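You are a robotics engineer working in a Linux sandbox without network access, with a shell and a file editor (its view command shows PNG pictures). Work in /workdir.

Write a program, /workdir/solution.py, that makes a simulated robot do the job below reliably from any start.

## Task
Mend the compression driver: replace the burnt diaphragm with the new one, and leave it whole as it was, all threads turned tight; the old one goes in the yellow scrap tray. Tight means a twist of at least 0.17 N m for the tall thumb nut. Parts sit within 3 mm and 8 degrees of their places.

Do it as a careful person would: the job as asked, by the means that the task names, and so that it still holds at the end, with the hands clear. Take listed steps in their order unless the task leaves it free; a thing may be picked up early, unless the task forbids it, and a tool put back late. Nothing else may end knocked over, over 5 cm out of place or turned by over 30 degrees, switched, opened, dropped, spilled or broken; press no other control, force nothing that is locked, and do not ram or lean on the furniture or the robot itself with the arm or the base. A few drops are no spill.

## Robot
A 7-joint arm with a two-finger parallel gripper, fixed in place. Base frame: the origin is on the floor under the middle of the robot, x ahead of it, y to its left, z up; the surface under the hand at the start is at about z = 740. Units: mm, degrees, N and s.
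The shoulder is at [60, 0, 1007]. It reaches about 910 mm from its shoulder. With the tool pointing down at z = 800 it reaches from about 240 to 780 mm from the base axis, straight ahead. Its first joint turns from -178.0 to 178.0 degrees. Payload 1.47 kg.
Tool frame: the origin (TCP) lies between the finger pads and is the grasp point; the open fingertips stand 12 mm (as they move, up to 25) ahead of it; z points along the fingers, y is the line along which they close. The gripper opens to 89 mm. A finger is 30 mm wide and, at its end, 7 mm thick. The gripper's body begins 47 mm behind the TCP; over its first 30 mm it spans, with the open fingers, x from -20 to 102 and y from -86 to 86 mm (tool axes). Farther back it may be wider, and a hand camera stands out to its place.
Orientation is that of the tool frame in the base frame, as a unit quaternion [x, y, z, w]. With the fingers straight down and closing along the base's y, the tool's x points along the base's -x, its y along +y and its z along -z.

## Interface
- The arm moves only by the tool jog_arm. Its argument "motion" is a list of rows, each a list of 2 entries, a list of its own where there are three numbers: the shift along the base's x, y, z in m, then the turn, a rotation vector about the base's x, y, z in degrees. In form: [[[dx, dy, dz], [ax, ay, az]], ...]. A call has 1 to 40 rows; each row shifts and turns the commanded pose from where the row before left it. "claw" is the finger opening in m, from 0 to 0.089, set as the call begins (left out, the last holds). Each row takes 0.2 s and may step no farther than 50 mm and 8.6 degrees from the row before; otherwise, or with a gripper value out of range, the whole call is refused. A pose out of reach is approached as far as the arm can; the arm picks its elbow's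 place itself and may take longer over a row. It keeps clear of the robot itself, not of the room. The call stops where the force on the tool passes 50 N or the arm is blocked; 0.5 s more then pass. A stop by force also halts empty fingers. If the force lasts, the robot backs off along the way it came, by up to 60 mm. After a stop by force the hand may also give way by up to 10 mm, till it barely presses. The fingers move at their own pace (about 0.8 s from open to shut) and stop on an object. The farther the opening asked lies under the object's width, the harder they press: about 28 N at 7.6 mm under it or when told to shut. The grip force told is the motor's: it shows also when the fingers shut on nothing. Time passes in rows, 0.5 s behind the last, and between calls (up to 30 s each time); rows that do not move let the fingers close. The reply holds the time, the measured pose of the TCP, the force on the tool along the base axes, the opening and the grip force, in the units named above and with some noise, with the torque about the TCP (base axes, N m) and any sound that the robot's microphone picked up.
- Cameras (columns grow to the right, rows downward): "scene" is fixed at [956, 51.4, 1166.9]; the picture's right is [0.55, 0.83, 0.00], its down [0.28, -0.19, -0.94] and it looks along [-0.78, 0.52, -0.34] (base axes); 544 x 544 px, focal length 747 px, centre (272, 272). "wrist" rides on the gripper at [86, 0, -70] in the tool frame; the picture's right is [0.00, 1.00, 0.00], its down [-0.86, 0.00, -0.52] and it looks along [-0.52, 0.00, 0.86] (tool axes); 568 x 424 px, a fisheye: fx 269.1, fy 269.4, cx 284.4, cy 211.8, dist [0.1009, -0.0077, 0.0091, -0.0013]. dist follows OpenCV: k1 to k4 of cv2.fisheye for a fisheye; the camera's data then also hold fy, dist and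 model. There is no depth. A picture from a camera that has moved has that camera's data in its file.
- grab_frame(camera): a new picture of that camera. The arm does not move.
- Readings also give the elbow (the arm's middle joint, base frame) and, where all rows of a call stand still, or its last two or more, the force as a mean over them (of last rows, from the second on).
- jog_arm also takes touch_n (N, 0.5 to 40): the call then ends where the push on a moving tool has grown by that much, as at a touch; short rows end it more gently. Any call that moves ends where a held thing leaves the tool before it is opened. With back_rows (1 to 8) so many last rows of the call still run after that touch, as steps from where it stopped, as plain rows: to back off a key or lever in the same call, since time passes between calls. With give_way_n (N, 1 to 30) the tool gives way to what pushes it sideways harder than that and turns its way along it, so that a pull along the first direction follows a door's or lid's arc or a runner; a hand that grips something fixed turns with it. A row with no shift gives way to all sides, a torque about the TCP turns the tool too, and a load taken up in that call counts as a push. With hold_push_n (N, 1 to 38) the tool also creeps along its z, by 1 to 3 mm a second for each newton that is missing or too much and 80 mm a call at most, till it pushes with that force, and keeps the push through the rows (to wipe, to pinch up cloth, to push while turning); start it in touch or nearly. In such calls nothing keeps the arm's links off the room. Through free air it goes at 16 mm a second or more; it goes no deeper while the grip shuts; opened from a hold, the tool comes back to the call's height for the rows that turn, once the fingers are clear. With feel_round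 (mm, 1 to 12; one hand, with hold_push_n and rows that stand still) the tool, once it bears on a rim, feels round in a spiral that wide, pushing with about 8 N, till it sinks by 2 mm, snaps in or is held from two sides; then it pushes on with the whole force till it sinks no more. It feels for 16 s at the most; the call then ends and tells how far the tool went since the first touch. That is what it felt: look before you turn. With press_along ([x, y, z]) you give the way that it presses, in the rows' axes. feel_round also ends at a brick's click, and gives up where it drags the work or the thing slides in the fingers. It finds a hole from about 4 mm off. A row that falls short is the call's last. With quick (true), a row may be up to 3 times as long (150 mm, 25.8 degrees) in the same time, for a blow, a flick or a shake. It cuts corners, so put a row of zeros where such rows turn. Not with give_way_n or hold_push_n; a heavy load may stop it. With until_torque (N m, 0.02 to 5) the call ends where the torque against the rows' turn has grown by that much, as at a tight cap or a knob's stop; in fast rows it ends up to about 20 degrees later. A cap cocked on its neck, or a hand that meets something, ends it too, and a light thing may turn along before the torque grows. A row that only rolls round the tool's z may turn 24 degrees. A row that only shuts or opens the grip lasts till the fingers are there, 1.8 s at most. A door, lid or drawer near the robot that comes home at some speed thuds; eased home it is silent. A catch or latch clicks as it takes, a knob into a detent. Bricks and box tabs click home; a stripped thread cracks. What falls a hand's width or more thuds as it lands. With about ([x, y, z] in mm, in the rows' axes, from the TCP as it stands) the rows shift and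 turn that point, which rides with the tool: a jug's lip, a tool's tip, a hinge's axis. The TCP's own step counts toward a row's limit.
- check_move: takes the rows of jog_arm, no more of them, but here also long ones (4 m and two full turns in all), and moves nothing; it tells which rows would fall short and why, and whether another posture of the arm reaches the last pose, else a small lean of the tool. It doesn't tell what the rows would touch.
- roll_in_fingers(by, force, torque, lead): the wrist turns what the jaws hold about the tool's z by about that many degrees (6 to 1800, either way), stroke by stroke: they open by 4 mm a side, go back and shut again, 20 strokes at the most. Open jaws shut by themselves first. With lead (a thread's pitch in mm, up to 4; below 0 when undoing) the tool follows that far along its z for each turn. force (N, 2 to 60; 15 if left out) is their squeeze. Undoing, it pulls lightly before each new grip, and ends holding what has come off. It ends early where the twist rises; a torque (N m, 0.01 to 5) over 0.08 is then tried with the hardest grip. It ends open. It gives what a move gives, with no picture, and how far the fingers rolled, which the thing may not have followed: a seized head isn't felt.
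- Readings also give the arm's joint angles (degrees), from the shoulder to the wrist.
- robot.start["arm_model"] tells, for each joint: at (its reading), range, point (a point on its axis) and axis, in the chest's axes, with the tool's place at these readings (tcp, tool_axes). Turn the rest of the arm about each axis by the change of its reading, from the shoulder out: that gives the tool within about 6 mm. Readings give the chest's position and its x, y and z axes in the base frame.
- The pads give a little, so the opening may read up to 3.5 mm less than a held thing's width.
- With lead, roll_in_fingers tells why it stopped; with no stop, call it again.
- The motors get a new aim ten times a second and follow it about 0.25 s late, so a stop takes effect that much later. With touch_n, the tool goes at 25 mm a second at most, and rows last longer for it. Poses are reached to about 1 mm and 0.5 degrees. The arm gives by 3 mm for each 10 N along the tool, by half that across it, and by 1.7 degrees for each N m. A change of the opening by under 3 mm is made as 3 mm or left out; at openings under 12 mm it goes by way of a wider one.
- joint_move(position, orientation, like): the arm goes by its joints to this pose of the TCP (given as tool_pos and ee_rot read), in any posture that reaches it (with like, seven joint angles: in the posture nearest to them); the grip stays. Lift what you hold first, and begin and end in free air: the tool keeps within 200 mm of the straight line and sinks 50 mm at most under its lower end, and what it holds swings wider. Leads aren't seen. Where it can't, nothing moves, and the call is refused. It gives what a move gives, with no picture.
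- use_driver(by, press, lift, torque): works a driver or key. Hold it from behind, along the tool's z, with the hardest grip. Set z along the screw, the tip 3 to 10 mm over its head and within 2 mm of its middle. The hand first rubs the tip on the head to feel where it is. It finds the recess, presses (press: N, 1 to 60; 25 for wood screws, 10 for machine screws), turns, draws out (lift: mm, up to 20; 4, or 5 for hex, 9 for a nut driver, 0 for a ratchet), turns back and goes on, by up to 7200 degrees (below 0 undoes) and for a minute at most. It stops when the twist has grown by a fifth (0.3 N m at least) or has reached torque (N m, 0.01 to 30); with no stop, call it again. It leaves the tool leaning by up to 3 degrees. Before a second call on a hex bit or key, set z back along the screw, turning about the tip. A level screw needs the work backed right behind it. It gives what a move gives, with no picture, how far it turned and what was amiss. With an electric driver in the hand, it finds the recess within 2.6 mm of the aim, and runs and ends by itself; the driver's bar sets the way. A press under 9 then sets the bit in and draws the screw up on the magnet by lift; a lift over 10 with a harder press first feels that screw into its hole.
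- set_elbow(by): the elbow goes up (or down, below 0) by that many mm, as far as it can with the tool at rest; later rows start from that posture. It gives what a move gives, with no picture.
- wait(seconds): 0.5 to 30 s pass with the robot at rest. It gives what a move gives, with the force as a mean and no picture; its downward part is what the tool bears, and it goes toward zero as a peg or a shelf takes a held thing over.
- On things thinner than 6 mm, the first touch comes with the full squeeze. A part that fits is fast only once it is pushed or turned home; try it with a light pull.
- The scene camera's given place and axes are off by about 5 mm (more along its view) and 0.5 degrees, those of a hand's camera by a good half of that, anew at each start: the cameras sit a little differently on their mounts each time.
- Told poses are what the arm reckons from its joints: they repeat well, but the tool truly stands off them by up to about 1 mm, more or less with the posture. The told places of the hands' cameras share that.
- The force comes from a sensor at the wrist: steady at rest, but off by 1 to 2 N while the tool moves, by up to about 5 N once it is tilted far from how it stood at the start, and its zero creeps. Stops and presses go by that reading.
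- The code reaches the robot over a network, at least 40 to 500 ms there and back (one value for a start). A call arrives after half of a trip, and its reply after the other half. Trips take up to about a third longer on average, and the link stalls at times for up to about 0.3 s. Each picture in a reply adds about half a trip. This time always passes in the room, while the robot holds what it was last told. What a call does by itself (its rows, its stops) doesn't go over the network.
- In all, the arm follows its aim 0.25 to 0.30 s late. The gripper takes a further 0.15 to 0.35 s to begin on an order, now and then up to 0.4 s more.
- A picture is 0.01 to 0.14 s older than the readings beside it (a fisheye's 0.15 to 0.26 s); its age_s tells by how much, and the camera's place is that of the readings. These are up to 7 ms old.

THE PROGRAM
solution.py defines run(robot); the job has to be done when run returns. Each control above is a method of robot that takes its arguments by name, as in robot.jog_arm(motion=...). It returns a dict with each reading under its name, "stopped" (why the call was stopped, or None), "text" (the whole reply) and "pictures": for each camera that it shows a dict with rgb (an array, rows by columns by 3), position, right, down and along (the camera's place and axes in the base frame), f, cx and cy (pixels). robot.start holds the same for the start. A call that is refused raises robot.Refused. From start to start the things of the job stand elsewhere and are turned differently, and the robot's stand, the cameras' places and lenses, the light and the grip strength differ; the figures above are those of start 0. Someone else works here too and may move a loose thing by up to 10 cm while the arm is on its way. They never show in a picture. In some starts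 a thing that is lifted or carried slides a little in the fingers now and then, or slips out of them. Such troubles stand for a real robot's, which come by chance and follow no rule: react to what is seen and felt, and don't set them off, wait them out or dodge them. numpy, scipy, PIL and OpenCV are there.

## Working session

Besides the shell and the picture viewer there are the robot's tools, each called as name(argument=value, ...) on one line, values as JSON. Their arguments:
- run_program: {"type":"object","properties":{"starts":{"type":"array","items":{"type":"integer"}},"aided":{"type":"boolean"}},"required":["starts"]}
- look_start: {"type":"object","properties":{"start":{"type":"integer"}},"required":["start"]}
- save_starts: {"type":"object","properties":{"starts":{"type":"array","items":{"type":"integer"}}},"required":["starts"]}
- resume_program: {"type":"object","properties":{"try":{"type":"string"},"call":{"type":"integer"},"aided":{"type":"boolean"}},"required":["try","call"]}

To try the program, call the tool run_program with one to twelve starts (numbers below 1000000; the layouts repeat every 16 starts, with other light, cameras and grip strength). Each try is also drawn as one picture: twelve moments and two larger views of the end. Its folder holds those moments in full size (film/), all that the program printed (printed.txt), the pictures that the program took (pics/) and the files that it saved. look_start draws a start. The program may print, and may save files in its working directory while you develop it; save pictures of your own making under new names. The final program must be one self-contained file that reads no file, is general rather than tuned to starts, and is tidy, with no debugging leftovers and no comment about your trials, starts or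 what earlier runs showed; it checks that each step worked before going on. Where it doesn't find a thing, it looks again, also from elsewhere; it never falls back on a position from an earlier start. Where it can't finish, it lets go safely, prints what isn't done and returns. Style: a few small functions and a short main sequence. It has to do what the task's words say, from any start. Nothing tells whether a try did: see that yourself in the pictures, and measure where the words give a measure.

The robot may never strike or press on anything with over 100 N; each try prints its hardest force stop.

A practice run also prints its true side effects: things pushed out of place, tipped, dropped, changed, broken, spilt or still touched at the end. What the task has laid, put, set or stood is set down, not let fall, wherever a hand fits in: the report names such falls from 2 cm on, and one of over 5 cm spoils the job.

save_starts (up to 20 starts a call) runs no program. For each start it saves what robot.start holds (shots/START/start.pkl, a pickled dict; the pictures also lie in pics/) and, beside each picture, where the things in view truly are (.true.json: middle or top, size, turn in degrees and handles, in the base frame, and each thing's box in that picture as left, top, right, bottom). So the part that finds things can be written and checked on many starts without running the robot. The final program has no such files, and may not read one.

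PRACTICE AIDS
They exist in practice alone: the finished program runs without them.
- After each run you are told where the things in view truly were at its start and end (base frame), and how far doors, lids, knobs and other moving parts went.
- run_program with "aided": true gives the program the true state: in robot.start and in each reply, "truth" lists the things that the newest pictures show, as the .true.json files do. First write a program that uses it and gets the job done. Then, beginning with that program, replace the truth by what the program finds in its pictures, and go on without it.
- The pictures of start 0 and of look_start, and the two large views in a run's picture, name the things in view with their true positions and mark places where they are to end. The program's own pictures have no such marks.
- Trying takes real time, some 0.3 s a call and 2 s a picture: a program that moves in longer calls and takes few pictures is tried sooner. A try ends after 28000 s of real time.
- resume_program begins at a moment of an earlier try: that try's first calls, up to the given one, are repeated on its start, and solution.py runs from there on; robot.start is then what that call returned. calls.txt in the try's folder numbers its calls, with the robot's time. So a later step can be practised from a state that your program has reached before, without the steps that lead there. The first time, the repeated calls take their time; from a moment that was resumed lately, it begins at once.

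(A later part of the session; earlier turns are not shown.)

```bash
cd /workdir && ls && wc -l src/* && cat src/1_head.py src/2_view.py
```

```text
__pycache__
dev
pics
runs
shots
solution.py
src
src_019
src_022
src_030
start0
  118 src/1_head.py
  276 src/2_view.py
  139 src/3_arm.py
  388 src/4_room.py
  312 src/5_parts.py
  151 src/6_nuts.py
   56 src/7_fallen.py
   40 src/9_main.py
 1480 total
"""Mends the compression driver: nuts and cover off, diaphragm changed, cover and nuts back on."""
import copy
import math
import re
from collections import namedtuple
from contextlib import suppress
from functools import cache
from itertools import product

import cv2
import numpy as np
from scipy.optimize import least_squares, minimize
from scipy.spatial.transform import Rotation

BENCH = 740.0                     # nominal height of the bench top
SHOULDER = np.array([60.0, 0.0])
UP = np.array([0.0, 0.0, 1.0])
ORIGIN = np.zeros(6)


class Trouble(Exception):
    """A step did not work and could not be put right."""


class Slipped(Exception):
    """The held part has left the fingers."""


# ---------------------------------------------------------------- geometry

def wrap(angle, period=360.0):
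    return (angle + period / 2) % period - period / 2


def heading(v):
    return math.degrees(math.atan2(v[1], v[0]))


def polar(radius, angle, z=0.0):
    a = np.radians(angle)
    return np.stack(np.broadcast_arrays(radius * np.cos(a), radius * np.sin(a), z), -1)


def spin(yaw):
    return Rotation.from_euler("z", yaw, degrees=True).as_matrix()


def turn(rotvec):
    return Rotation.from_rotvec(rotvec, degrees=True).as_matrix()


def at(p, z):
    return np.array([p[0], p[1], z], float)


def lattice(*axes):
    return np.stack(np.meshgrid(*axes, indexing="ij"), -1).reshape(-1, len(axes))


def ramp(x, low, high):
    return np.clip((x - low) / (high - low), 0, 1)


def fingertip(gap):
    """How far the fingertips stand ahead of the TCP at this opening."""
    return float(np.interp(gap, [0, 25, 34, 55, 70, 89], [24.3, 25.0, 24.5, 22.1, 18.7, 12.0]))


def frame(pose):
    """Axes of a pose: x, y, z, lean about x and y, heading."""
    return turn([pose[3], pose[4], 0]) @ spin(pose[5])


def upright(p, z, yaw):
    return np.array([p[0], p[1], z, 0, 0, yaw], float)


def leaning(p, lean, way, yaw):
    """A pose whose top leans by an angle toward a heading."""
    return np.r_[p[:3], polar(lean, way + 90)[:2], yaw]


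def placed(pose, points):
    return pose[:3] + points @ frame(pose).T


def pose_of(origin, axes, near):
    """The pose with these axes, its heading counted on from near."""
    up = axes[:, 2]
    lean = np.cross(UP, up) * math.degrees(math.acos(min(up[2], 1))) / max(np.hypot(*up[:2]), 1e-9)
    return np.r_[origin, lean[:2], near + wrap(heading(turn(-lean) @ axes[:, 0]) - near)]


def carried(pose, start, end):
    """Where a pose gets to when it rides along with another from start to end."""
    change = frame(end) @ frame(start).T
    return pose_of(end[:3] + change @ (pose[:3] - start[:3]), change @ frame(pose), pose[5] + end[5] - start[5])


def raised(pose, by):
    return pose + np.r_[by * UP, 0, 0, 0]


def spun(pose, by):
    return pose + np.r_[0, 0, 0, 0, 0, by]


def apart(p, q):
    return np.linalg.norm(np.subtract(p[..., :2], q[..., :2]), axis=-1)


def tilt(pose):
    return math.hypot(pose[3], pose[4])


def bearing(p):
    return heading(np.asarray(p)[:2] - SHOULDER)


# ---------------------------------------------------------------- pictures

def pick(image, pixels):
    """The image's values at any array of pixel positions; zero outside."""
    flat = pixels.reshape(-1, 2).astype(np.float32)
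    flat = np.pad(flat, ((0, 256 - len(flat) % 256), (0, 0))).reshape(-1, 256, 2)
    values = cv2.remap(image, flat, None, cv2.INTER_LINEAR).reshape(-1, *image.shape[2:])
    return values[:pixels[..., 0].size].reshape(pixels.shape[:-1] + image.shape[2:])


class View:
    """A wrist picture with its camera model and colour maps."""

    def __init__(self, picture, tool_pos, tool_axes, gap, mount):
        self.picture, self.tool_pos, self.tool_axes = picture, tool_pos, tool_axes
        self.told_axes = Rotation.from_matrix(np.array([picture[k] for k in ("right", "down", "along")]).T).as_matrix()
        self.rgb = picture["rgb"].astype(np.float32)
        log = np.log(cv2.GaussianBlur(self.rgb, (0, 0), 0.7) + 8)
        self.tint = np.dstack([log[..., 0] - log[..., 1], log[..., 2] - log[..., 1], log[..., 1]])
        self.mount(mount)
        self.free = np.ones(self.rgb.shape[:2], np.float32)
        self.free[int(0.8 * len(self.free)):] = 0
        for side in (-1, 1):
            pad = lattice([-16.5, 16.5], [gap / 2 - 1, gap / 2 + 10], [fingertip(gap) + 1.5, -20])
            link = lattice([-20, 20], [gap / 2 + 2, gap / 2 + 22], [fingertip(gap) - 28, -47])
            for part in (pad, link):
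                self.hide(tool_pos + part * [1, side, 1] @ tool_axes.T)

    def mount(self, error):
        """Applies the camera's mounting error: a shift and a turn in tool axes."""
        self.origin = self.picture["position"] + self.tool_axes @ error[:3]
        self.axes = turn(self.tool_axes @ error[3:]) @ self.told_axes

    def project(self, points):
        q, c = (points - self.origin) @ self.axes, self.picture
        side = np.hypot(q[..., 0], q[..., 1]) + 1e-9
        angle = np.minimum(np.arctan2(side, q[..., 2]), 1.5)
        scale = angle * np.polyval([*c["dist"][::-1], 1], angle ** 2) / side
        return np.stack([c["cx"] + c["f"] * scale * q[..., 0], c["cy"] + c["fy"] * scale * q[..., 1]], -1) - 0.5

    def read(self, image, points):
        return pick(image, self.project(points))

    def hide(self, points):
        """Leaves out the pixels that a convex body covers."""
        cv2.fillConvexPoly(self.free, cv2.convexHull(self.project(points).astype(np.int32)), 0)

    def without(self, bodies):
        """The same view with these convex bodies left out."""
        view = copy.copy(self)
        view.free = self.free.copy()
        for body in bodies:
            view.hide(body)
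        return view

    def matte(self):
        """The same view with highlights flattened and colours deepened, for the outline of bright metal."""
        view, log = copy.copy(self), np.log(cv2.GaussianBlur(self.rgb, (0, 0), 0.7) + 8)
        light = log.mean(2, keepdims=True)
        view.rgb = np.exp(3 * (log - light) + np.minimum(light, np.median(light[self.free == self.free.max()]) - 0.5))
        return view

    def warm_pixels(self):
        """Tints of the pixels most likely to show the bench's wood."""
        pixels = self.tint[self.free > 0]
        pixels = pixels[pixels[:, 2] > np.median(pixels[:, 2]) - 0.5]
        warmth = pixels[:, 0] - pixels[:, 1]
        low, high = np.percentile(warmth, [60, 88])
        return pixels[(warmth > low) & (warmth < high)]

    def paint(self, wood):
        """Makes a soft map of each thing's colour, judged against the tint of the bench."""
        u, v, light = np.moveaxis(self.tint - wood, 2, 0)
        like_wood = (np.hypot(u, v) < 0.06) & (self.free > 0)
        light = light - np.median(light[like_wood] if like_wood.any() else light)
        maps = {
            "blue": ramp(v - u, 0.28, 0.42) * ramp(v, 0.12, 0.22) * ramp(light, 0.3, 0.1),
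            "green": ramp(-u, 0.12, 0.2) * ramp(v + 0.5 * u, 0.06, -0.02),
            "red": ramp(u, 0.08, 0.2) * ramp(v + 0.5 * u, -0.02, 0.08),
            "yellow": ramp(-v, 0.18, 0.32) * ramp(light, -0.3, 0.0) * ramp(u + 0.4 * v, 0.08, 0.0),
            "white": ramp(light, 0.1, 0.28) * ramp(np.hypot(u + 0.09, v - 0.11), 0.16, 0.09),
            "wood": ramp(np.hypot(u, v), 0.11, 0.06) * ramp(light, -0.9, -0.6),
            "brown": ramp(light, -0.25, -0.55) * ramp(u + 0.5 * v, -0.01, 0.04),
            "grey": ramp(np.hypot(u + 0.11, v - 0.08), 0.1, 0.06) * ramp(light, -0.9, -0.6),
            "black": ramp(light, -0.15, -0.5) * ramp(np.hypot(u + 0.11, v - 0.16), 0.17, 0.1),
        }
        self.maps = {name: image.astype(np.float32) for name, image in maps.items()}


# ---------------------------------------------------------------- rough search

def kind(name):
    return name.rstrip(" 1234")


def disc(inner, outer):
    return lambda x, y: (np.hypot(x, y) >= inner) & (np.hypot(x, y) <= outer)


def slab(length, width):
    return lambda x, y: (abs(x) <= length / 2) & (abs(y) <= width / 2)


# colour, height over the bench, where the colour is, its blurred border, its surroundings, turns to try
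LOOKS = {
    "driver": ("grey", 50, disc(32, 55), disc(0, 64), disc(0, 80), [0]),
    "cover": ("blue", 16, disc(0, 50), disc(0, 66), disc(0, 85), [0]),
    "new diaphragm": ("red", 10, disc(19, 26), disc(13, 33), disc(0, 42), [0]),
    "burnt diaphragm": ("brown", 10, disc(0, 26), disc(0, 33), disc(0, 42), [0]),
    "nut": ("black", 40, disc(4, 11), disc(0, 17), disc(0, 25), [0]),
    "stand": ("green", 10, disc(5, 19), disc(0, 24), disc(0, 30), [0]),
    "plate": ("green", 8, slab(97, 97), slab(104, 104), slab(125, 125), range(0, 90, 5)),
    "tray": ("yellow", 26, slab(124, 104), slab(140, 120), slab(165, 145), range(0, 180, 6)),
}


def mosaic(views, colour, near, z, span, cell):
    """A colour's map on a level plane: the plane's points, the map, and where nothing saw it."""
    steps = np.arange(-span, span + 0.1, cell)
    ground = lattice(near[0] + steps, near[1] + steps, [z]).reshape(len(steps), -1, 3)
    total, weight = 0, 1e-9
    for view in views:
        pixels = view.project(ground)
        sharpness = (300 / np.linalg.norm(ground - view.origin, axis=-1)) ** 4 * pick(view.free, pixels)
        total, weight = total + sharpness * pick(view.maps[colour], pixels), weight + sharpness
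    return ground, (total / weight).astype(np.float32), (weight < 0.01).astype(np.float32)


def spots(name, views, near, levels, span):
    """Rough poses, with how well they match, of a thing that stands on one of these levels within span of a point."""
    colour, height, inside, border, around, yaws = LOOKS[kind(name)]
    cell = float(np.clip(span / 100, 1, 4))
    steps, found = cell * np.arange(-int(110 / cell), int(110 / cell) + 1), []
    for level in levels:
        ground, seen, unseen = mosaic(views, colour, near, level + height, span + 110, cell)
        for yaw in yaws:
            x, y, _ = np.moveaxis((lattice(steps, steps, [0]) @ spin(yaw)).reshape(len(steps), -1, 3), 2, 0)
            full, empty = inside(x, y), around(x, y) & ~border(x, y)
            full, empty = full / full.sum(), empty / empty.sum()
            match = cv2.filter2D(seen, -1, full - 1.5 * empty) - cv2.filter2D(unseen, -1, 0.3 * empty)
            peaks = (match > 0.2) & (match == cv2.dilate(match, np.ones((9, 9)))) & (apart(ground, near) <= span)
            found += [(score, upright(p, level, yaw)) for score, p in zip(match[peaks], ground[peaks])]
    return sorted(found, key=lambda sighting: -sighting[0])


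def spot(name, views, near, level, span):
    """The rough pose of a thing that shows clearly, or None."""
    return next((pose for score, pose in spots(name, views, near, [level], span) if score > 0.45), None)


def descend(cost, start, steps, tolerance):
    """Searches from a start, with first steps of these sizes, for where a cost is least."""
    simplex = start + steps * np.eye(len(start) + 1, len(start), -1)
    return minimize(cost, start, method="Nelder-Mead",
                    options={"initial_simplex": simplex, "xatol": 0.5, "fatol": tolerance})


def sheet(across, up):
    """Points of the leaflet's leaning sheet, from the middle of its foot line."""
    return np.stack(np.broadcast_arrays(across, up * 0.5, up * 0.866), -1)


def find_leaflet(views, near):
    """The pose of the leaflet's foot line, from where its white margins lie, or None."""
    across, up = np.linspace(-195, 195, 14), np.linspace(15, 290, 9)
    whites = [cv2.morphologyEx(cv2.blur(view.maps["white"] * view.free, (3, 3)), cv2.MORPH_CLOSE, np.ones((5, 5)))
              for view in views]

    def whiteness(poses, inset):
        x, y, z = np.vstack([sheet(across, inset), sheet(across, 305 - inset),
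                             sheet(210 - inset, up), sheet(inset - 210, up)]).T
        points = poses[:, None] * [1, 1, 0] + polar(x, poses[:, 2:], BENCH + z) + polar(y, poses[:, 2:] + 90)
        return sum(view.read(white, points).mean(1) for view, white in zip(views, whites))

    def contrast(poses, width):
        return whiteness(poses, width) - whiteness(poses, -width)

    steps = np.arange(-400, 401, 25.0)
    poses = lattice(near[0] + steps, near[1] + steps, np.arange(-60, 61, 10.0))
    poses[:, 2] += np.degrees(np.arctan2(poses[:, 1], poses[:, 0] - SHOULDER[0])) - 90
    rough = np.concatenate([contrast(part, 18) for part in np.array_split(poses, 8)])
    fits = []
    for pose in poses[np.argsort(-rough)[:4]]:
        for width in (12, 4):
            fit = descend(lambda x: -contrast(x[None], width)[0], pose, [width, width, width / 3], 0.005)
            pose = fit.x
        fits.append((-fit.fun, upright(pose, BENCH, pose[2])))
    score, pose = max(fits, key=lambda fit: fit[0])
    return pose if score > 0.3 else None


# ---------------------------------------------------------------- exact poses from edges

# Which part of an outline shows: the half near the eye, the far half from above or from beneath,
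# all of it, or a cylinder's side.
NEAR, FAR, BENEATH, WHOLE, FLANK = 1, -1, -2, 0, 2


def rim(middle, radius, half=WHOLE):
    """Rows of point, outward direction and half along a level circle."""
    outward = polar(1, np.linspace(0, 360, int(np.clip(4 * radius, 16, 90)), endpoint=False))
    return np.c_[middle + radius * outward, outward, np.full(len(outward), half)]


def square(middle, size, half=WHOLE):
    """The same along a level square."""
    count = int(np.clip(size / 2, 3, 20))
    side = lattice([size / 2], np.linspace(-0.35, 0.35, count) * size, [0])
    return np.vstack([np.c_[middle + side @ spin(a).T, np.tile(polar(1, a), (count, 1)), np.full(count, half)]
                      for a in range(0, 360, 90)])


def flanks(bottom, top, radius):
    """Rows along the two sides of an upright cylinder, which turn with the eye."""
    return np.array([[x, 0, z, 0, 0, 0, FLANK] for x in (-radius, radius) for z in np.arange(bottom, top, 0.7)])


def match_edges(view, model, pose, reach):
    """For each model point in sight, the nearest strong edge across the outline."""
    eye = (view.origin - pose[:3]) @ frame(pose)
    facing, hidden = np.sum(model[:, 3:6] * (eye - model[:, :3]), 1), np.where(model[:, 2] < eye[2], BENEATH, FAR)
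    model = model[(facing * model[:, 6] >= 0) & (model[:, 6] != hidden)]
    flank = model[:, 6:] == FLANK
    points = np.where(flank, model[:, :3] @ spin(heading(eye) + 90).T, model[:, :3])
    pixels = view.project(placed(pose, points))
    along = view.project(placed(pose, points + 0.1 * np.where(flank, UP, np.cross(UP, model[:, 3:6])))) - pixels
    along /= np.linalg.norm(along, axis=1, keepdims=True)
    normals, steps = along[:, ::-1] * [1, -1], np.arange(-reach - 1, reach + 1.01, 0.5)
    lines = pixels[:, None] + steps[:, None] * normals[:, None]
    profile = np.sqrt(sum(pick(view.rgb, lines + s * along[:, None]) for s in (-0.8, 0, 0.8)) / 3 + 4)
    slope = np.linalg.norm(profile[:, 2:] - profile[:, :-2], axis=2)
    peak = (slope[:, 1:-1] >= slope[:, 2:]) & (slope[:, 1:-1] >= slope[:, :-2])
    best = (slope[:, 1:-1] * peak * np.exp(-0.5 * (steps[2:-2] / reach) ** 2)).argmax(1)
    before, top, after = (slope[np.arange(len(best)), best + k] for k in range(3))
    shift = steps[best + 2] + 0.25 * (after - before) / np.maximum(2 * top - before - after, 1e-6) * peak.any(1)
    shown = pick(view.free, lines).min(1) > 0.9
    targets, weights = pixels + shift[:, None] * normals, ramp(top, 0.25, 1) * peak.any(1)
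    return points[shown], normals[shown], targets[shown], weights[shown]


def fit_part(views, model, start, spread, mount=None, reaches=(8, 5, 3, 2), facing=0.0):
    """Fits a part's pose to its edges, and the camera's mounting error if given; also tells the share that fits.

    The spread says how far the pose may lie from the start, in axes that face a given way.
    """
    spread = np.r_[spread, [] if mount is None else [3, 3, 0.01, 0.3, 0.3, 0.3]]
    axes = spin(facing)

    def unpack(x):
        x = x * spread
        pose = start + np.r_[axes @ x[:3], axes @ x[3:6]]
        return pose if mount is None else np.r_[pose, mount + x[6:]]

    def misses(fit):
        for view in views if mount is not None else ():
            view.mount(fit[6:])
        return np.concatenate([np.sum((view.project(placed(fit, points)) - targets) * normals, 1)
                               for view, (points, normals, targets, _) in zip(views, matches)])

    def cost(x):
        miss = misses(unpack(x))
        return np.r_[np.sqrt(weights) * miss / (1 + (5 * miss / reach) ** 2) ** 0.4, x]

    x = np.zeros(len(spread))
    for reach in reaches:
        matches = [match_edges(view, model, unpack(x)[:6], reach) for view in views]
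        weights = np.concatenate([match[3] for match in matches])
        x = least_squares(cost, x, x_scale=np.minimum(1 / spread, 1), max_nfev=20).x
    return unpack(x), float(np.sum((abs(misses(unpack(x))) < 0.8) & (weights > 0.2)) / max(len(weights), 20))


def best_turn(views, marks, pose, turns):
    """The pose, turned by the angle at which its marks lie on the strongest edges."""
    poses = [spun(pose, angle) for angle in turns]
    return max(poses, key=lambda pose: sum(match_edges(view, marks, pose, 1)[3].sum() for view in views))
```

```bash
cd /workdir && cat src/3_arm.py src/4_room.py
```

```text
# ---------------------------------------------------------------- the arm

SQUEEZE = 12.0                    # the opening asked lies this far under a held thing's width
SHORT = "out of reach"


def rows(poses):
    """The shifts and turns that lead from each pose to the next."""
    turns = [Rotation.from_matrix(frame(b) @ frame(a).T).as_rotvec(degrees=True) for a, b in zip(poses, poses[1:])]
    return np.stack([np.diff(poses, axis=0)[:, :3] / 1000, np.round(turns, 5)], 1).tolist()


class Arm:
    """Moves the tool between poses; keeps the pose it was last told and the width of what it holds."""

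    def __init__(self, robot):
        self.robot, self.aim, self.width, self.tare = robot, np.zeros(6), None, np.zeros(3)
        self.note(robot.start)
        self.aim[5] = bearing(self.pos) - self.joints[6]
        self.aim = self.pose()

    def note(self, reply):
        self.reply, self.joints = reply, reply["joint angles"]
        self.stopped = reply["stopped"] or (SHORT if SHORT in reply["text"] else None)
        if "near the robot's body" in reply["text"]:
            self.stopped = SHORT
        self.pos, self.gap = np.array(reply["tool_pos"], float), reply["finger_gap"]
        self.axes = Rotation.from_quat(reply["ee_rot"]).as_matrix()
        self.force = np.array(reply.get("mean force", reply["ft_force"]), float) - self.tare
        self.twist = reply["moment"][2]

    def pose(self):
        return pose_of(self.pos, self.axes * [1, -1, -1], self.aim[5])

    def steps(self, stations, step=35.0):
        """Poses from the aim through the stations, each within a row of the one before."""
        poses = [self.aim]
        for station in stations:
            change = station - poses[-1]
            angle = 7.2 if change[:5].any() else 24
            count = max(np.linalg.norm(change[:3]) / step, np.linalg.norm(change[3:]) / angle)
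            poses += list(np.linspace(poses[-1], station, 1 + math.ceil(count))[1:])
        return poses

    def reaches(self, stations):
        poses = self.steps(stations)
        motion = rows(poses[::math.ceil(len(poses) / 39)] + poses[-1:])
        return "fall short" not in self.robot.check_move(motion=motion)["text"]

    def go(self, *stations, step=35.0, grip=None, rest=0, **options):
        """Moves through the stations, after setting the grip; tells whether it got to the end."""
        poses = self.steps(stations, step)
        if grip is not None:
            poses, options["claw"] = poses[:1] * 3 + poses, min(grip, 89) / 1000
        poses += poses[-1:] * max(rest, 2 - len(poses))
        for first in range(0, len(poses) - 1, 40):
            part = poses[first:first + 41]
            self.note(self.robot.jog_arm(motion=rows(part), **options))
            self.aim = part[-1].copy()
            if self.stopped:
                self.resume(part)
            if self.width and (self.gap < self.width - 4 or "left the tool" in (self.stopped or "")):
                self.width = None
                raise Slipped
            if self.stopped:
                return False
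        return True

    def resume(self, poses):
        """Takes up the aim where a call was stopped on its way through the poses."""
        row = re.search(r"row (\d+)", self.reply["text"])
        self.aim = poses[min(int(row[1]), len(poses) - 1) if row else -1].copy()
        moved = (np.ptp(poses, axis=0) > 1e-6) | ("on the row's line" not in self.stopped)
        self.aim[moved] = self.pose()[moved]

    def shift(self, by, **options):
        return self.go(self.aim + np.r_[by, np.zeros(6 - len(by))], **options)

    def raise_elbow(self):
        """Brings the elbow back up into the arm's plane, from which moves and turns let it wander."""
        if abs(self.joints[2]) > 30:
            self.note(self.robot.set_elbow(by=300))

    def is_twisted(self):
        """Whether the wrist's range of turn is no longer centred on the arm."""
        return abs(wrap(bearing(self.aim) - self.aim[5] - self.joints[6])) > 25

    def untwist(self):
        """Takes up the plain posture by a joint move, which may swing wide."""
        way = bearing(self.aim)
        plain = upright(SHOULDER + polar(380, way)[:2], self.aim[2], way)
        quaternion = Rotation.from_matrix(frame(plain) * [1, -1, -1]).as_quat()
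        with suppress(self.robot.Refused):
            self.note(self.robot.joint_move(position=plain[:3].tolist(), orientation=quaternion.tolist(),
                                            like=[way, 0, 0, 110, 0, 70, 0]))
            self.aim = plain

    def grasp(self, width):
        """Shuts the fingers on a thing of this width; tells whether it is between them."""
        self.go(grip=width - SQUEEZE, rest=2)
        self.width = self.gap if abs(self.gap - width) < 3.5 else None
        return self.width is not None

    def release(self, gap):
        self.width = None
        self.stand(grip=gap)

    def stand(self, grip=None):
        """Comes to rest in free air, where the force is nought and the aim agrees with the measured position."""
        self.go(grip=grip, rest=2)
        self.tare = self.tare + self.force
        if np.linalg.norm(self.aim[:3] - self.pos) > 1.5:
            self.aim[:3] = self.pos

    def rest(self):
        """Stands still for a moment; tells the twist on the tool."""
        self.go()
        return self.twist

    def settle(self, target):
        """Brings the measured position close to the target's, in free air."""
        self.go(target, rest=2)
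        for _ in range(2):
            if apart(target, self.pos) > 0.6:
                self.shift(0.7 * at(target[:3] - self.pos, 0), rest=2)

    def touch_down(self, lowest, push=3.0):
        """Goes down slowly until the tool bears on something; tells whether it does."""
        return not self.shift((lowest - self.aim[2]) * UP, step=2.0, touch_n=push)

    def feel_round(self):
        self.go(rest=4, hold_push_n=6, feel_round=4, press_along=[0, 0, -1])
        self.aim = self.pose()

    def photograph(self, mount):
        self.stand()
        picture = self.robot.grab_frame(camera="wrist")["pictures"]["wrist"]
        return View(picture, self.pos, self.axes, self.gap, mount)


# ---------------------------------------------------------------- the things

STUDS = polar(46.65, [45, 135, 225, 315])         # in the driver's frame
PINS = polar(38.9, [45, 135, 225, 315])           # in the parking plate's frame
PLATE_TOP, TRAY_FLOOR, DRIVER_TOP, FLANGE_TOP, KNOB_TOP, NUT_TOP = 8.2, 4.0, 50.0, 58.0, 87.4, 100.0
NUTS = ["nut 1", "nut 2", "nut 3", "nut 4"]

NUT_HEAD = np.vstack([rim(41.9 * UP, 12.5, FAR), rim(29.6 * UP, 12.5, NEAR), rim(41.8 * UP, 2.6)])
CLOSED_DRIVER = np.vstack([NUT_HEAD + np.r_[stud + FLANGE_TOP * UP, 0, 0, 0, 0] for stud in STUDS]
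                          + [rim(57.6 * UP, 57.2, FAR), rim(73.1 * UP, 33)])
PLATE = np.vstack([square(PLATE_TOP * UP, 100, FAR), square(0 * UP, 100, NEAR)]
                  + [rim(screw, 3.7) for screw in lattice([-43, 43], [-43, 43], [PLATE_TOP])]
                  + [rim(pin + 20.2 * UP, 1.15, FAR) for pin in PINS])
LOCATING_PINS = np.vstack([rim(polar(22.6, angle, 56), 1.3) for angle in (90, 270)])

# Edges that show at any turn, edges that tell the turn, the turn after which it looks the same;
# the least tilt that pictures can tell; its radius and height; the TCP's height and the opening when it is held.
Part = namedtuple("Part", "outline marks period wobble radius top grip width")
DIAPHRAGM = Part(
    outline=np.vstack([rim(8.9 * UP, 27.85, FAR), rim(9.3 * UP, 27.5, NEAR), rim(0.7 * UP, 27.7, NEAR),
                       rim(9.9 * UP, 18, NEAR)]),
    marks=np.vstack([rim(polar(22.87, angle, 8.9), 2.1) for angle in (90, 270)]
                    + [square(polar(22.8, angle, 10), 6.2) for angle in (0, 180)]),
    period=180, wobble=2.5, radius=28, top=10, grip=24.2, width=55.3)
COVER = Part(
    outline=np.vstack([rim(8.3 * UP, 56.8, FAR), rim(0 * UP, 56.8, NEAR), rim(22.9 * UP, 32.9), rim(36.3 * UP, 17.85)]),
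    marks=np.vstack([rim(stud + 8.3 * UP, 3.8) for stud in STUDS]),
    period=90, wobble=1.5, radius=57, top=23, grip=48.6, width=36.0)
NUT = Part(
    outline=np.vstack([NUT_HEAD, rim(41.2 * UP, 11.8, NEAR), rim(0 * UP, 5.8, NEAR)]),
    marks=None, period=None, wobble=5, radius=12.5, top=42, grip=55.0, width=24.8)
DRIVER = Part(
    outline=rim(DRIVER_TOP * UP, 58.4),
    marks=np.vstack([rim(stud + 66.9 * UP, 1.5, FAR) for stud in STUDS]),
    period=90, wobble=9, radius=60, top=50, grip=None, width=None)
PARTS = {"new diaphragm": DIAPHRAGM, "burnt diaphragm": DIAPHRAGM, "cover": COVER, "nut": NUT, "driver": DRIVER}


def edges(part):
    return part.outline if part.marks is None else np.vstack([part.outline, part.marks])


def posts_at(points, radius, top):
    return [[p[0], p[1], top, radius] for p in points]


# each thing as upright cylinders: x, y, top, radius
POSTS = {
    "driver": [[0, 0, DRIVER_TOP, 60]] + posts_at(STUDS, 2.5, 67),
    "cover": [[0, 0, 8.3, 57], [0, 0, 23, 33], [0, 0, 37.4, 18]],
    "new diaphragm": [[0, 0, 10, 28], [0, 0, 16, 14]],
    "burnt diaphragm": [[0, 0, 10, 28], [0, 0, 16, 14]],
    "nut": [[0, 0, 42, 12.5]],
    "stand": [[0, 0, 11, 22]],
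    "plate": posts_at(lattice(*[np.linspace(-42, 42, 8)] * 2), 9, PLATE_TOP) + posts_at(PINS, 2, 20.2),
    "tray": (posts_at(lattice([-63, 63], np.linspace(-53, 53, 16)), 4, 29)
             + posts_at(lattice(np.linspace(-63, 63, 18), [-53, 53]), 4, 29)),
}


def hand_points(gap):
    """Points on the outside of the hand, with z up from the TCP."""
    inner, tip = gap / 2, fingertip(gap)
    boxes = [([-15, 15], [inner, inner + 7], [-tip]),                 # fingertip
             ([-17, 17], [inner, inner + 14], [13 - tip, 15]),        # finger
             ([-12, 12], [inner, inner + 22], [20]),                  # hinge
             ([-10, 10], [inner, 53 + 0.4 * gap], [45, 65]),          # knuckle
             ([-28, 28], [0, 52], [47]),                              # palm
             ([-38, 38], [0, 54], [110, 170]),                        # body
             ([-58, -40], [0, 16], [82, 127]),                        # box on its back
             ([75, 108], [0, 16], [66, 100]),                         # camera
             ([-45, 45], [0, 45], [230, 290])]                        # wrist
    half = np.vstack([lattice(np.linspace(*x, 5), np.linspace(*y, 3), z) for x, y, z in boxes])
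    return np.vstack([half, half * [1, -1, 1]])


# ---------------------------------------------------------------- the room

MARGIN = 10.0                                     # kept between the hand and the leaflet or wall
BERTH, LOW_BERTH = 22.0, 12.0                     # kept from all things on the way, with an empty hand and with a load


class Room:
    """What is known of the bench, and moves that keep clear of all that stands on it."""

    def __init__(self, arm):
        self.arm, self.mount, self.level = arm, np.zeros(6), BENCH
        self.wood, self.leaflet, self.overview = None, None, []
        self.inward, self.depth = None, None      # the way across the bench; its front edge and the wall along that way
        self.places = {}                          # the pose of each thing that is not in the hand
        self.held, self.hold = None, None         # the part in the hand, and its pose there

    def load(self):
        return PARTS[kind(self.held)] if self.arm.width else None

    def look(self):
        view = self.arm.photograph(self.mount)
        if self.wood is not None:
            self.prepare(view)
        return view

    def prepare(self, view):
        view.paint(self.wood)
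        if self.leaflet is not None:
            across = np.linspace(-214, 214, 9)
            face, foot = sheet(*lattice(across, np.linspace(0, 310, 7)).T), lattice(across, [190], [0])
            view.hide(placed(self.leaflet, np.vstack([face, foot])))

    def floor(self, p, but=None):
        """The height of what a part would stand on at a point."""
        posts = self.posts(but)
        return posts[(apart(posts, p) < posts[:, 3]) & (posts[:, 3] > 5), 2].max()

    def posts(self, but=None):
        """The bench and the things on it as rows of x, y, top and radius."""
        shapes = [(pose, np.array(POSTS[kind(name)], float)) for name, pose in self.places.items() if name != but]
        things = [np.c_[placed(pose, shape[:, :3]), shape[:, 3]] for pose, shape in shapes]
        return np.vstack([[0, 0, self.level, 2000]] + things)

    def body(self, gap):
        """Points on the hand at this opening, and on the part that it holds."""
        load = [placed(self.hold, self.load().outline[::3, :3])] if self.load() else []
        return np.vstack([hand_points(gap)] + load)

    def clearance(self, poses, points):
        """How far these points of the hand stay from the leaflet and the wall at each pose."""
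        points = np.array([placed(pose, points) for pose in poses])
        least = np.full(len(poses), 500.0)
        if self.leaflet is not None:
            x, y, z = np.moveaxis((points - self.leaflet[:3]) @ frame(self.leaflet), 2, 0)
            outside = np.stack([abs(x) - 210, np.max([0.5 * z - 0.866 * y, z - 265, y - 193], 0)])
            least = (np.linalg.norm(np.maximum(outside, 0), axis=0) + np.minimum(outside.max(0), 0)).min(1)
        if self.depth is not None:
            least = np.minimum(least, (self.depth[1] - points @ self.inward).min(1))
        return least

    def space(self, poses, points, above, but=None):
        """How far, sideways, these points of the hand stay from all that reaches up to them."""
        posts, least = self.posts(but), []
        for pose in poses:
            hand = placed(pose, points)
            hand = hand[hand[:, 2] < posts[:, 2].max() + above, None]
            gaps = np.where(hand[..., 2] < posts[:, 2] + above, apart(hand, posts) - posts[:, 3], 99)
            least.append(gaps.min(initial=99))
        return np.array(least)

    def path(self, route, points):
        """Poses in short steps along a route, each high enough for these points to pass over all that is near.

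        A load goes slowly and no higher than it must, so that it would not fall far.
        """
        step, berth = (14, LOW_BERTH) if self.load() else (25, BERTH)
        poses, posts = route[:1], self.posts()
        for a, b in zip(route, route[1:]):
            count = max(apart(a, b) / step, np.linalg.norm((b - a)[3:]) / 7, 1)
            poses = np.vstack([poses, np.linspace(a, b, 1 + math.ceil(count))[1:]])
        posts[0, 2] += 6
        lacks = [np.where(apart(hand, posts) < posts[:, 3] + berth, posts[:, 2] + berth - hand[..., 2], -999).max()
                 for hand in (placed(pose, points[points[:, 2] < 130])[:, None] for pose in poses)]
        steps = abs(np.arange(len(poses)) - np.arange(len(poses))[:, None])
        lowest = (poses[:, 2] + lacks - 20 * np.maximum(steps - 1, 0)).max(1)
        poses[:, 2] = lowest if self.load() else np.maximum(lowest, poses[:, 2])
        return poses

    def routes(self, start, goal, points):
        """Paths clear of the leaflet and the wall, with any load over the bench; the lowest and straightest first."""
        routes = [[start, goal], [start, np.r_[start[:3], goal[3:]], goal], [start, np.r_[goal[:3], start[3:]], goal]]
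        depths, inward = np.array([start[:3], goal[:3]]) @ self.inward, np.r_[self.inward, 0, 0, 0]
        for away in (20, 50, 90, 140):
            corners = np.array([start, goal]) - np.outer(depths - depths.min() + away - 15, inward)
            routes += [[start, (start + goal) / 2 - 1.5 * away * inward, goal], [start, *corners, goal]]
        paths = cache(lambda k: self.path(routes[k], points))
        for floor, k in product((0, 120, 170, 240), range(len(routes))):
            poses = np.maximum(paths(k), np.r_[-np.inf, -np.inf, self.level + floor, [-np.inf] * 3])
            wrist = 175 - abs(poses[:, 5] - [bearing(pose) for pose in poses])
            inside = poses[:, :3] @ self.inward - self.depth[0] if self.load() else np.full(len(poses), 99)
            needs = ((self.clearance(poses, points), 25), (apart(poses, SHOULDER), 240), (wrist, 15), (inside, 70))
            if all(has.min() >= min(need, has[0] - 3, has[-1] - 3) for has, need in needs):
                yield [*poses, goal]
        yield [np.r_[pose[:2], self.level + 360, pose[3:]] for pose in (start, goal)] + [goal]

    def follow(self, goal, grip=None):
        """Goes by the first route that the arm can take; tells whether there is one."""
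        arm = self.arm
        route = next(filter(arm.reaches, self.routes(arm.aim, goal, self.body(max(arm.gap, grip or 0)))), None)
        LOG("route", self.held, np.array(route)[:, 2].max() - self.level, (np.array(route)[:, :3] @ self.inward).min() - self.depth[0]) if route and self.load() else None
        if route and not arm.go(*route, grip=grip) and arm.stopped != SHORT:
            raise Trouble("the hand met something on its way")
        return route is not None and not arm.stopped

    def straighten(self):
        """Puts the arm's posture right, if need be high over the bench and away from the wall."""
        arm = self.arm
        arm.raise_elbow()
        if arm.is_twisted():
            high = np.r_[SHOULDER + polar(380, bearing(arm.aim))[:2], self.level + 360, arm.aim[3:]]
            if not self.follow(high):
                arm.shift((high[2] - arm.aim[2]) * UP, touch_n=10)
            if arm.pos[2] > self.level + 300:
                arm.untwist()

    def travel(self, goal, grip=None):
        """Goes over and round all that is in the way to the goal; tells whether the arm reaches it."""
        points = self.body(self.arm.gap if grip is None else grip)
        if self.clearance([goal], points) < 0 or self.space([goal], points, -3) < 0:
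            return False
        for attempt in range(2):
            if attempt or not (self.load() or tilt(self.arm.aim) > 3):
                self.straighten()
            if self.follow(goal, grip):
                if not self.load():
                    self.arm.raise_elbow()
                return True
        return False

    def lookouts(self, p, rise, ahead, points):
        """Poses, by heading, from which the camera can look at a point; higher and farther out where room is short."""
        yaws = bearing(p) + np.arange(-150, 151, 10.0)
        for extra in (0, 25, 50, 100, 200):
            over = p + rise * UP + extra * (UP - self.inward / 2)
            poses = np.array([upright(over - polar(ahead, yaw), over[2], yaw) for yaw in yaws])
            radius = apart(poses, SHOULDER)
            free = (self.clearance(poses, points) > 1.5 * MARGIN) & (self.space(poses, points, 12) > 12)
            free &= (radius > 210) & (radius < 705 - (over[2] - BENCH - 120) / 3)
            if free.sum() >= 6:
                return poses[free]
        raise Trouble("the hand has no room to look")

    def look_round(self, p, *plan):
        """Pictures of a point, each from a height and a distance, at headings spread as widely as there is room."""
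        arm, part, views = self.arm, self.load(), []
        gap = 70 if part is None else arm.gap
        for k, (rise, ahead) in enumerate(plan):
            poses = self.lookouts(p, rise, ahead, self.body(gap))
            if not views:
                flip = abs(poses[0, 5] - arm.aim[5]) > abs(poses[-1, 5] - arm.aim[5])
            share = np.linspace(0.15, 0.85, len(plan))[::-1 if flip else 1][k]
            yaw = poses[round(share * (len(poses) - 1)), 5] if len(plan) > 1 else arm.aim[5]
            for pose in poses[np.argsort(abs(poses[:, 5] - yaw))[:16:5]]:
                if self.travel(pose, grip=gap if abs(arm.gap - gap) > 3 else None):
                    break
            views.append(self.look())
            if part is not None:
                views[-1].hide(placed(carried(self.hold, ORIGIN, arm.pose()), part.outline[:, :3] * [1.1, 1.1, 1]))
        return views

    def assemble(self, driver):
        """Notes where the parts of the closed driver are."""
        top = raised(driver, DRIVER_TOP)
        self.places.update({"driver": driver, "burnt diaphragm": top, "cover": top.copy()})
        for nut, stud in zip(NUTS, placed(driver, STUDS)):
            self.places[nut] = upright(stud, driver[2] + FLANGE_TOP, 0)


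# ---------------------------------------------------------------- finding the things

def overlook(room, direction):
    """Pictures from high up, all round a place near enough to the robot to be clear of any wall."""
    arm, height, radius = room.arm, BENCH + 330, 390
    side = math.copysign(1, arm.aim[5] - bearing(arm.aim))
    now = [apart(arm.aim, SHOULDER), bearing(arm.aim), arm.aim[5]]
    arc = np.linspace(now, [radius, direction, direction + 135 * side], 5)
    arc[1:, 0] = np.minimum(arc[1:, 0], max(arc[0, 0] - 60, radius))
    if not arm.go(*[upright(SHOULDER + polar(r, a)[:2], height, yaw) for r, a, yaw in arc], step=45):
        raise Trouble("the hand met something on its way")
    views = []
    for yaw in (135, 60, -60, -135):
        arm.go(upright(arm.aim, height, direction + side * yaw))
        views.append(room.look())
    return views


def search(room, wanted):
    """Looks over the bench from above until all wanted things, each on its level, are seen; tells their rough poses."""
    scene, views, found = room.arm.robot.start["pictures"]["scene"], room.overview, dict.fromkeys(wanted)
    middle = scene["position"] + scene["along"] * (BENCH + 50 - scene["position"][2]) / scene["along"][2]
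    for direction in bearing(middle) + np.array([0, 30, -30, 65, -65]):
        views += overlook(room, direction)
        near = at(SHOULDER + polar(500, direction)[:2], BENCH)
        if room.wood is None:
            room.wood = np.median(np.vstack([view.warm_pixels() for view in views]), 0)
        for view in views:
            view.paint(room.wood)
        room.leaflet = find_leaflet(views[-4:], near) if room.leaflet is None else room.leaflet
        for view in views:
            room.prepare(view)
        for name, level in wanted.items():
            found[name] = spot(name, views, near, level, 650) if found[name] is None else found[name]
        missing = [name for name in wanted if found[name] is None]
        if room.leaflet is not None and not missing:
            break
    if missing:
        raise Trouble("did not find the " + " or the ".join(missing))
    return found


def survey(room):
    """Notes roughly where the things of the job, the leaflet and the bench's edges are."""
    room.arm.go(upright(room.arm.aim, BENCH + 330, room.arm.aim[5]), grip=89)
    room.places = search(room, {"cover": BENCH + DRIVER_TOP, "plate": BENCH, "new diaphragm": BENCH, "tray": BENCH})
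    room.assemble(upright(room.places["cover"], BENCH, 0))
    stand = spot("stand", room.overview, room.places["plate"], BENCH, 300)
    if stand is not None:
        room.places["stand"] = stand
    room.places["plate"], _ = fit_part(room.overview, PLATE, room.places["plate"], [10, 10, 0.01, 0.01, 0.01, 8])
    find_edges(room)


def find_edges(room):
    """Finds the bench's front edge and its back edge, behind which the wall stands."""
    middle = np.mean([pose[:3] for pose in room.places.values()], 0)
    ground, wood, _ = mosaic(room.overview, "wood", middle, BENCH, 450, 5)
    bench = ground[cv2.erode((wood > 0.5).astype(np.uint8), np.ones((3, 3))) > 0]
    back = room.leaflet[5] + 90 if room.leaflet is not None else bearing(middle)
    room.inward = polar(1, back + wrap(room.places["plate"][5] - back, 90))
    things = [pose[:3] @ room.inward for pose in room.places.values()]
    counts, depths = np.histogram(bench @ room.inward, middle @ room.inward + np.arange(-450, 451, 10))
    front, rear = depths[np.argmax(counts > 0.5 * counts.max())] - 5, np.percentile(bench @ room.inward, 99.5) + 10
    room.depth = min(front, min(things) - 30), max(rear, max(things) + 60)
    LOG("edges", room.inward, front, rear)


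def nut_heading(views, middle):
    """The closed driver's rough heading, from where the black heads of its nuts show."""
    heads = STUDS[:, None] + polar(8, np.arange(0, 360, 45), NUT_TOP)

    def blackness(yaw):
        return sum(view.read(view.maps["black"], middle + heads @ spin(yaw).T).sum() for view in views)

    return max(range(0, 90, 3), key=blackness)


def calibrate(room):
    """Finds the closed driver exactly, and with it how the camera really sits on the hand."""
    for rise in (45, 70, 55):
        driver = room.places["driver"]
        views = room.look_round(driver[:3] + NUT_TOP * UP, (rise, 20), (rise + 10, 80), (rise + 55, 5), (rise, 20))
        cover = spot("cover", views, driver, room.level + DRIVER_TOP, 150)
        if cover is None:
            continue
        driver = upright(cover, room.level, nut_heading(views, at(cover, room.level)))
        fit, share = fit_part(views, CLOSED_DRIVER, driver, [10, 10, 10, 0.01, 0.01, 5], room.mount, (12, 8, 5, 3, 2))
        LOG("calib", driver, fit, share)
        room.assemble(upright(fit, room.level, fit[5]) if share > 0.45 else driver)
        if share > 0.45:
            room.level = feel_knob(room, fit[:6]) - KNOB_TOP
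            room.mount = raised(fit[6:], fit[2] - room.level)
            room.assemble(upright(fit, room.level, fit[5]))
            LOG("level", room.level, room.mount)
            return
    raise Trouble("could not make out the driver")


def feel_knob(room, driver):
    """The height of the cover's knob, as the shut fingers feel it between the nuts."""
    arm, expected = room.arm, np.array([driver[2], room.level]) + KNOB_TOP + fingertip(0)
    yaws = [yaw for yaw in driver[5] + np.arange(-360, 361, 90) if abs(yaw - bearing(driver)) < 150]
    poses = np.array([upright(driver, expected.min(), yaw) for yaw in yaws])
    ease = np.minimum(room.clearance(poses, hand_points(0)), 30) - abs(poses[:, 5] - arm.aim[5]) / 50
    for pose in poses[np.argsort(-ease)]:
        if room.travel(upright(pose, expected.max() + 14, pose[5]), grip=0) and arm.touch_down(pose[2] - 10):
            height = arm.pos[2] - fingertip(0)
            arm.shift(35 * UP)
            return height
    raise Trouble("did not feel the driver where it was seen")


def find_plate(room):
    """Finds the plate with the pins on which the nuts wait.

    The first stud is then the one nearest to the plate, and the first pin the one farthest from the driver.
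    """
    for rise in (60, 90, 50):
        plate = room.places["plate"]
        views = room.look_round(plate[:3] + PLATE_TOP * UP, (rise, 30), (rise + 10, 50), (rise, 30))
        rough = spot("plate", views, plate, room.level, 40)
        plate, share = fit_part(views, PLATE, plate if rough is None else rough, [5, 5, 0.3, 0.01, 0.01, 5])
        LOG("plate", plate, share)
        if share > 0.4:
            driver = room.places["driver"]
            way = heading(plate - driver) - heading(STUDS[0])
            room.places["plate"] = upright(plate, plate[2], way + wrap(plate[5] - way, 90))
            room.assemble(upright(driver, driver[2], way + wrap(driver[5] - way, 90)))
            find_edges(room)
            return
    raise Trouble("could not make out the plate for the nuts")
```

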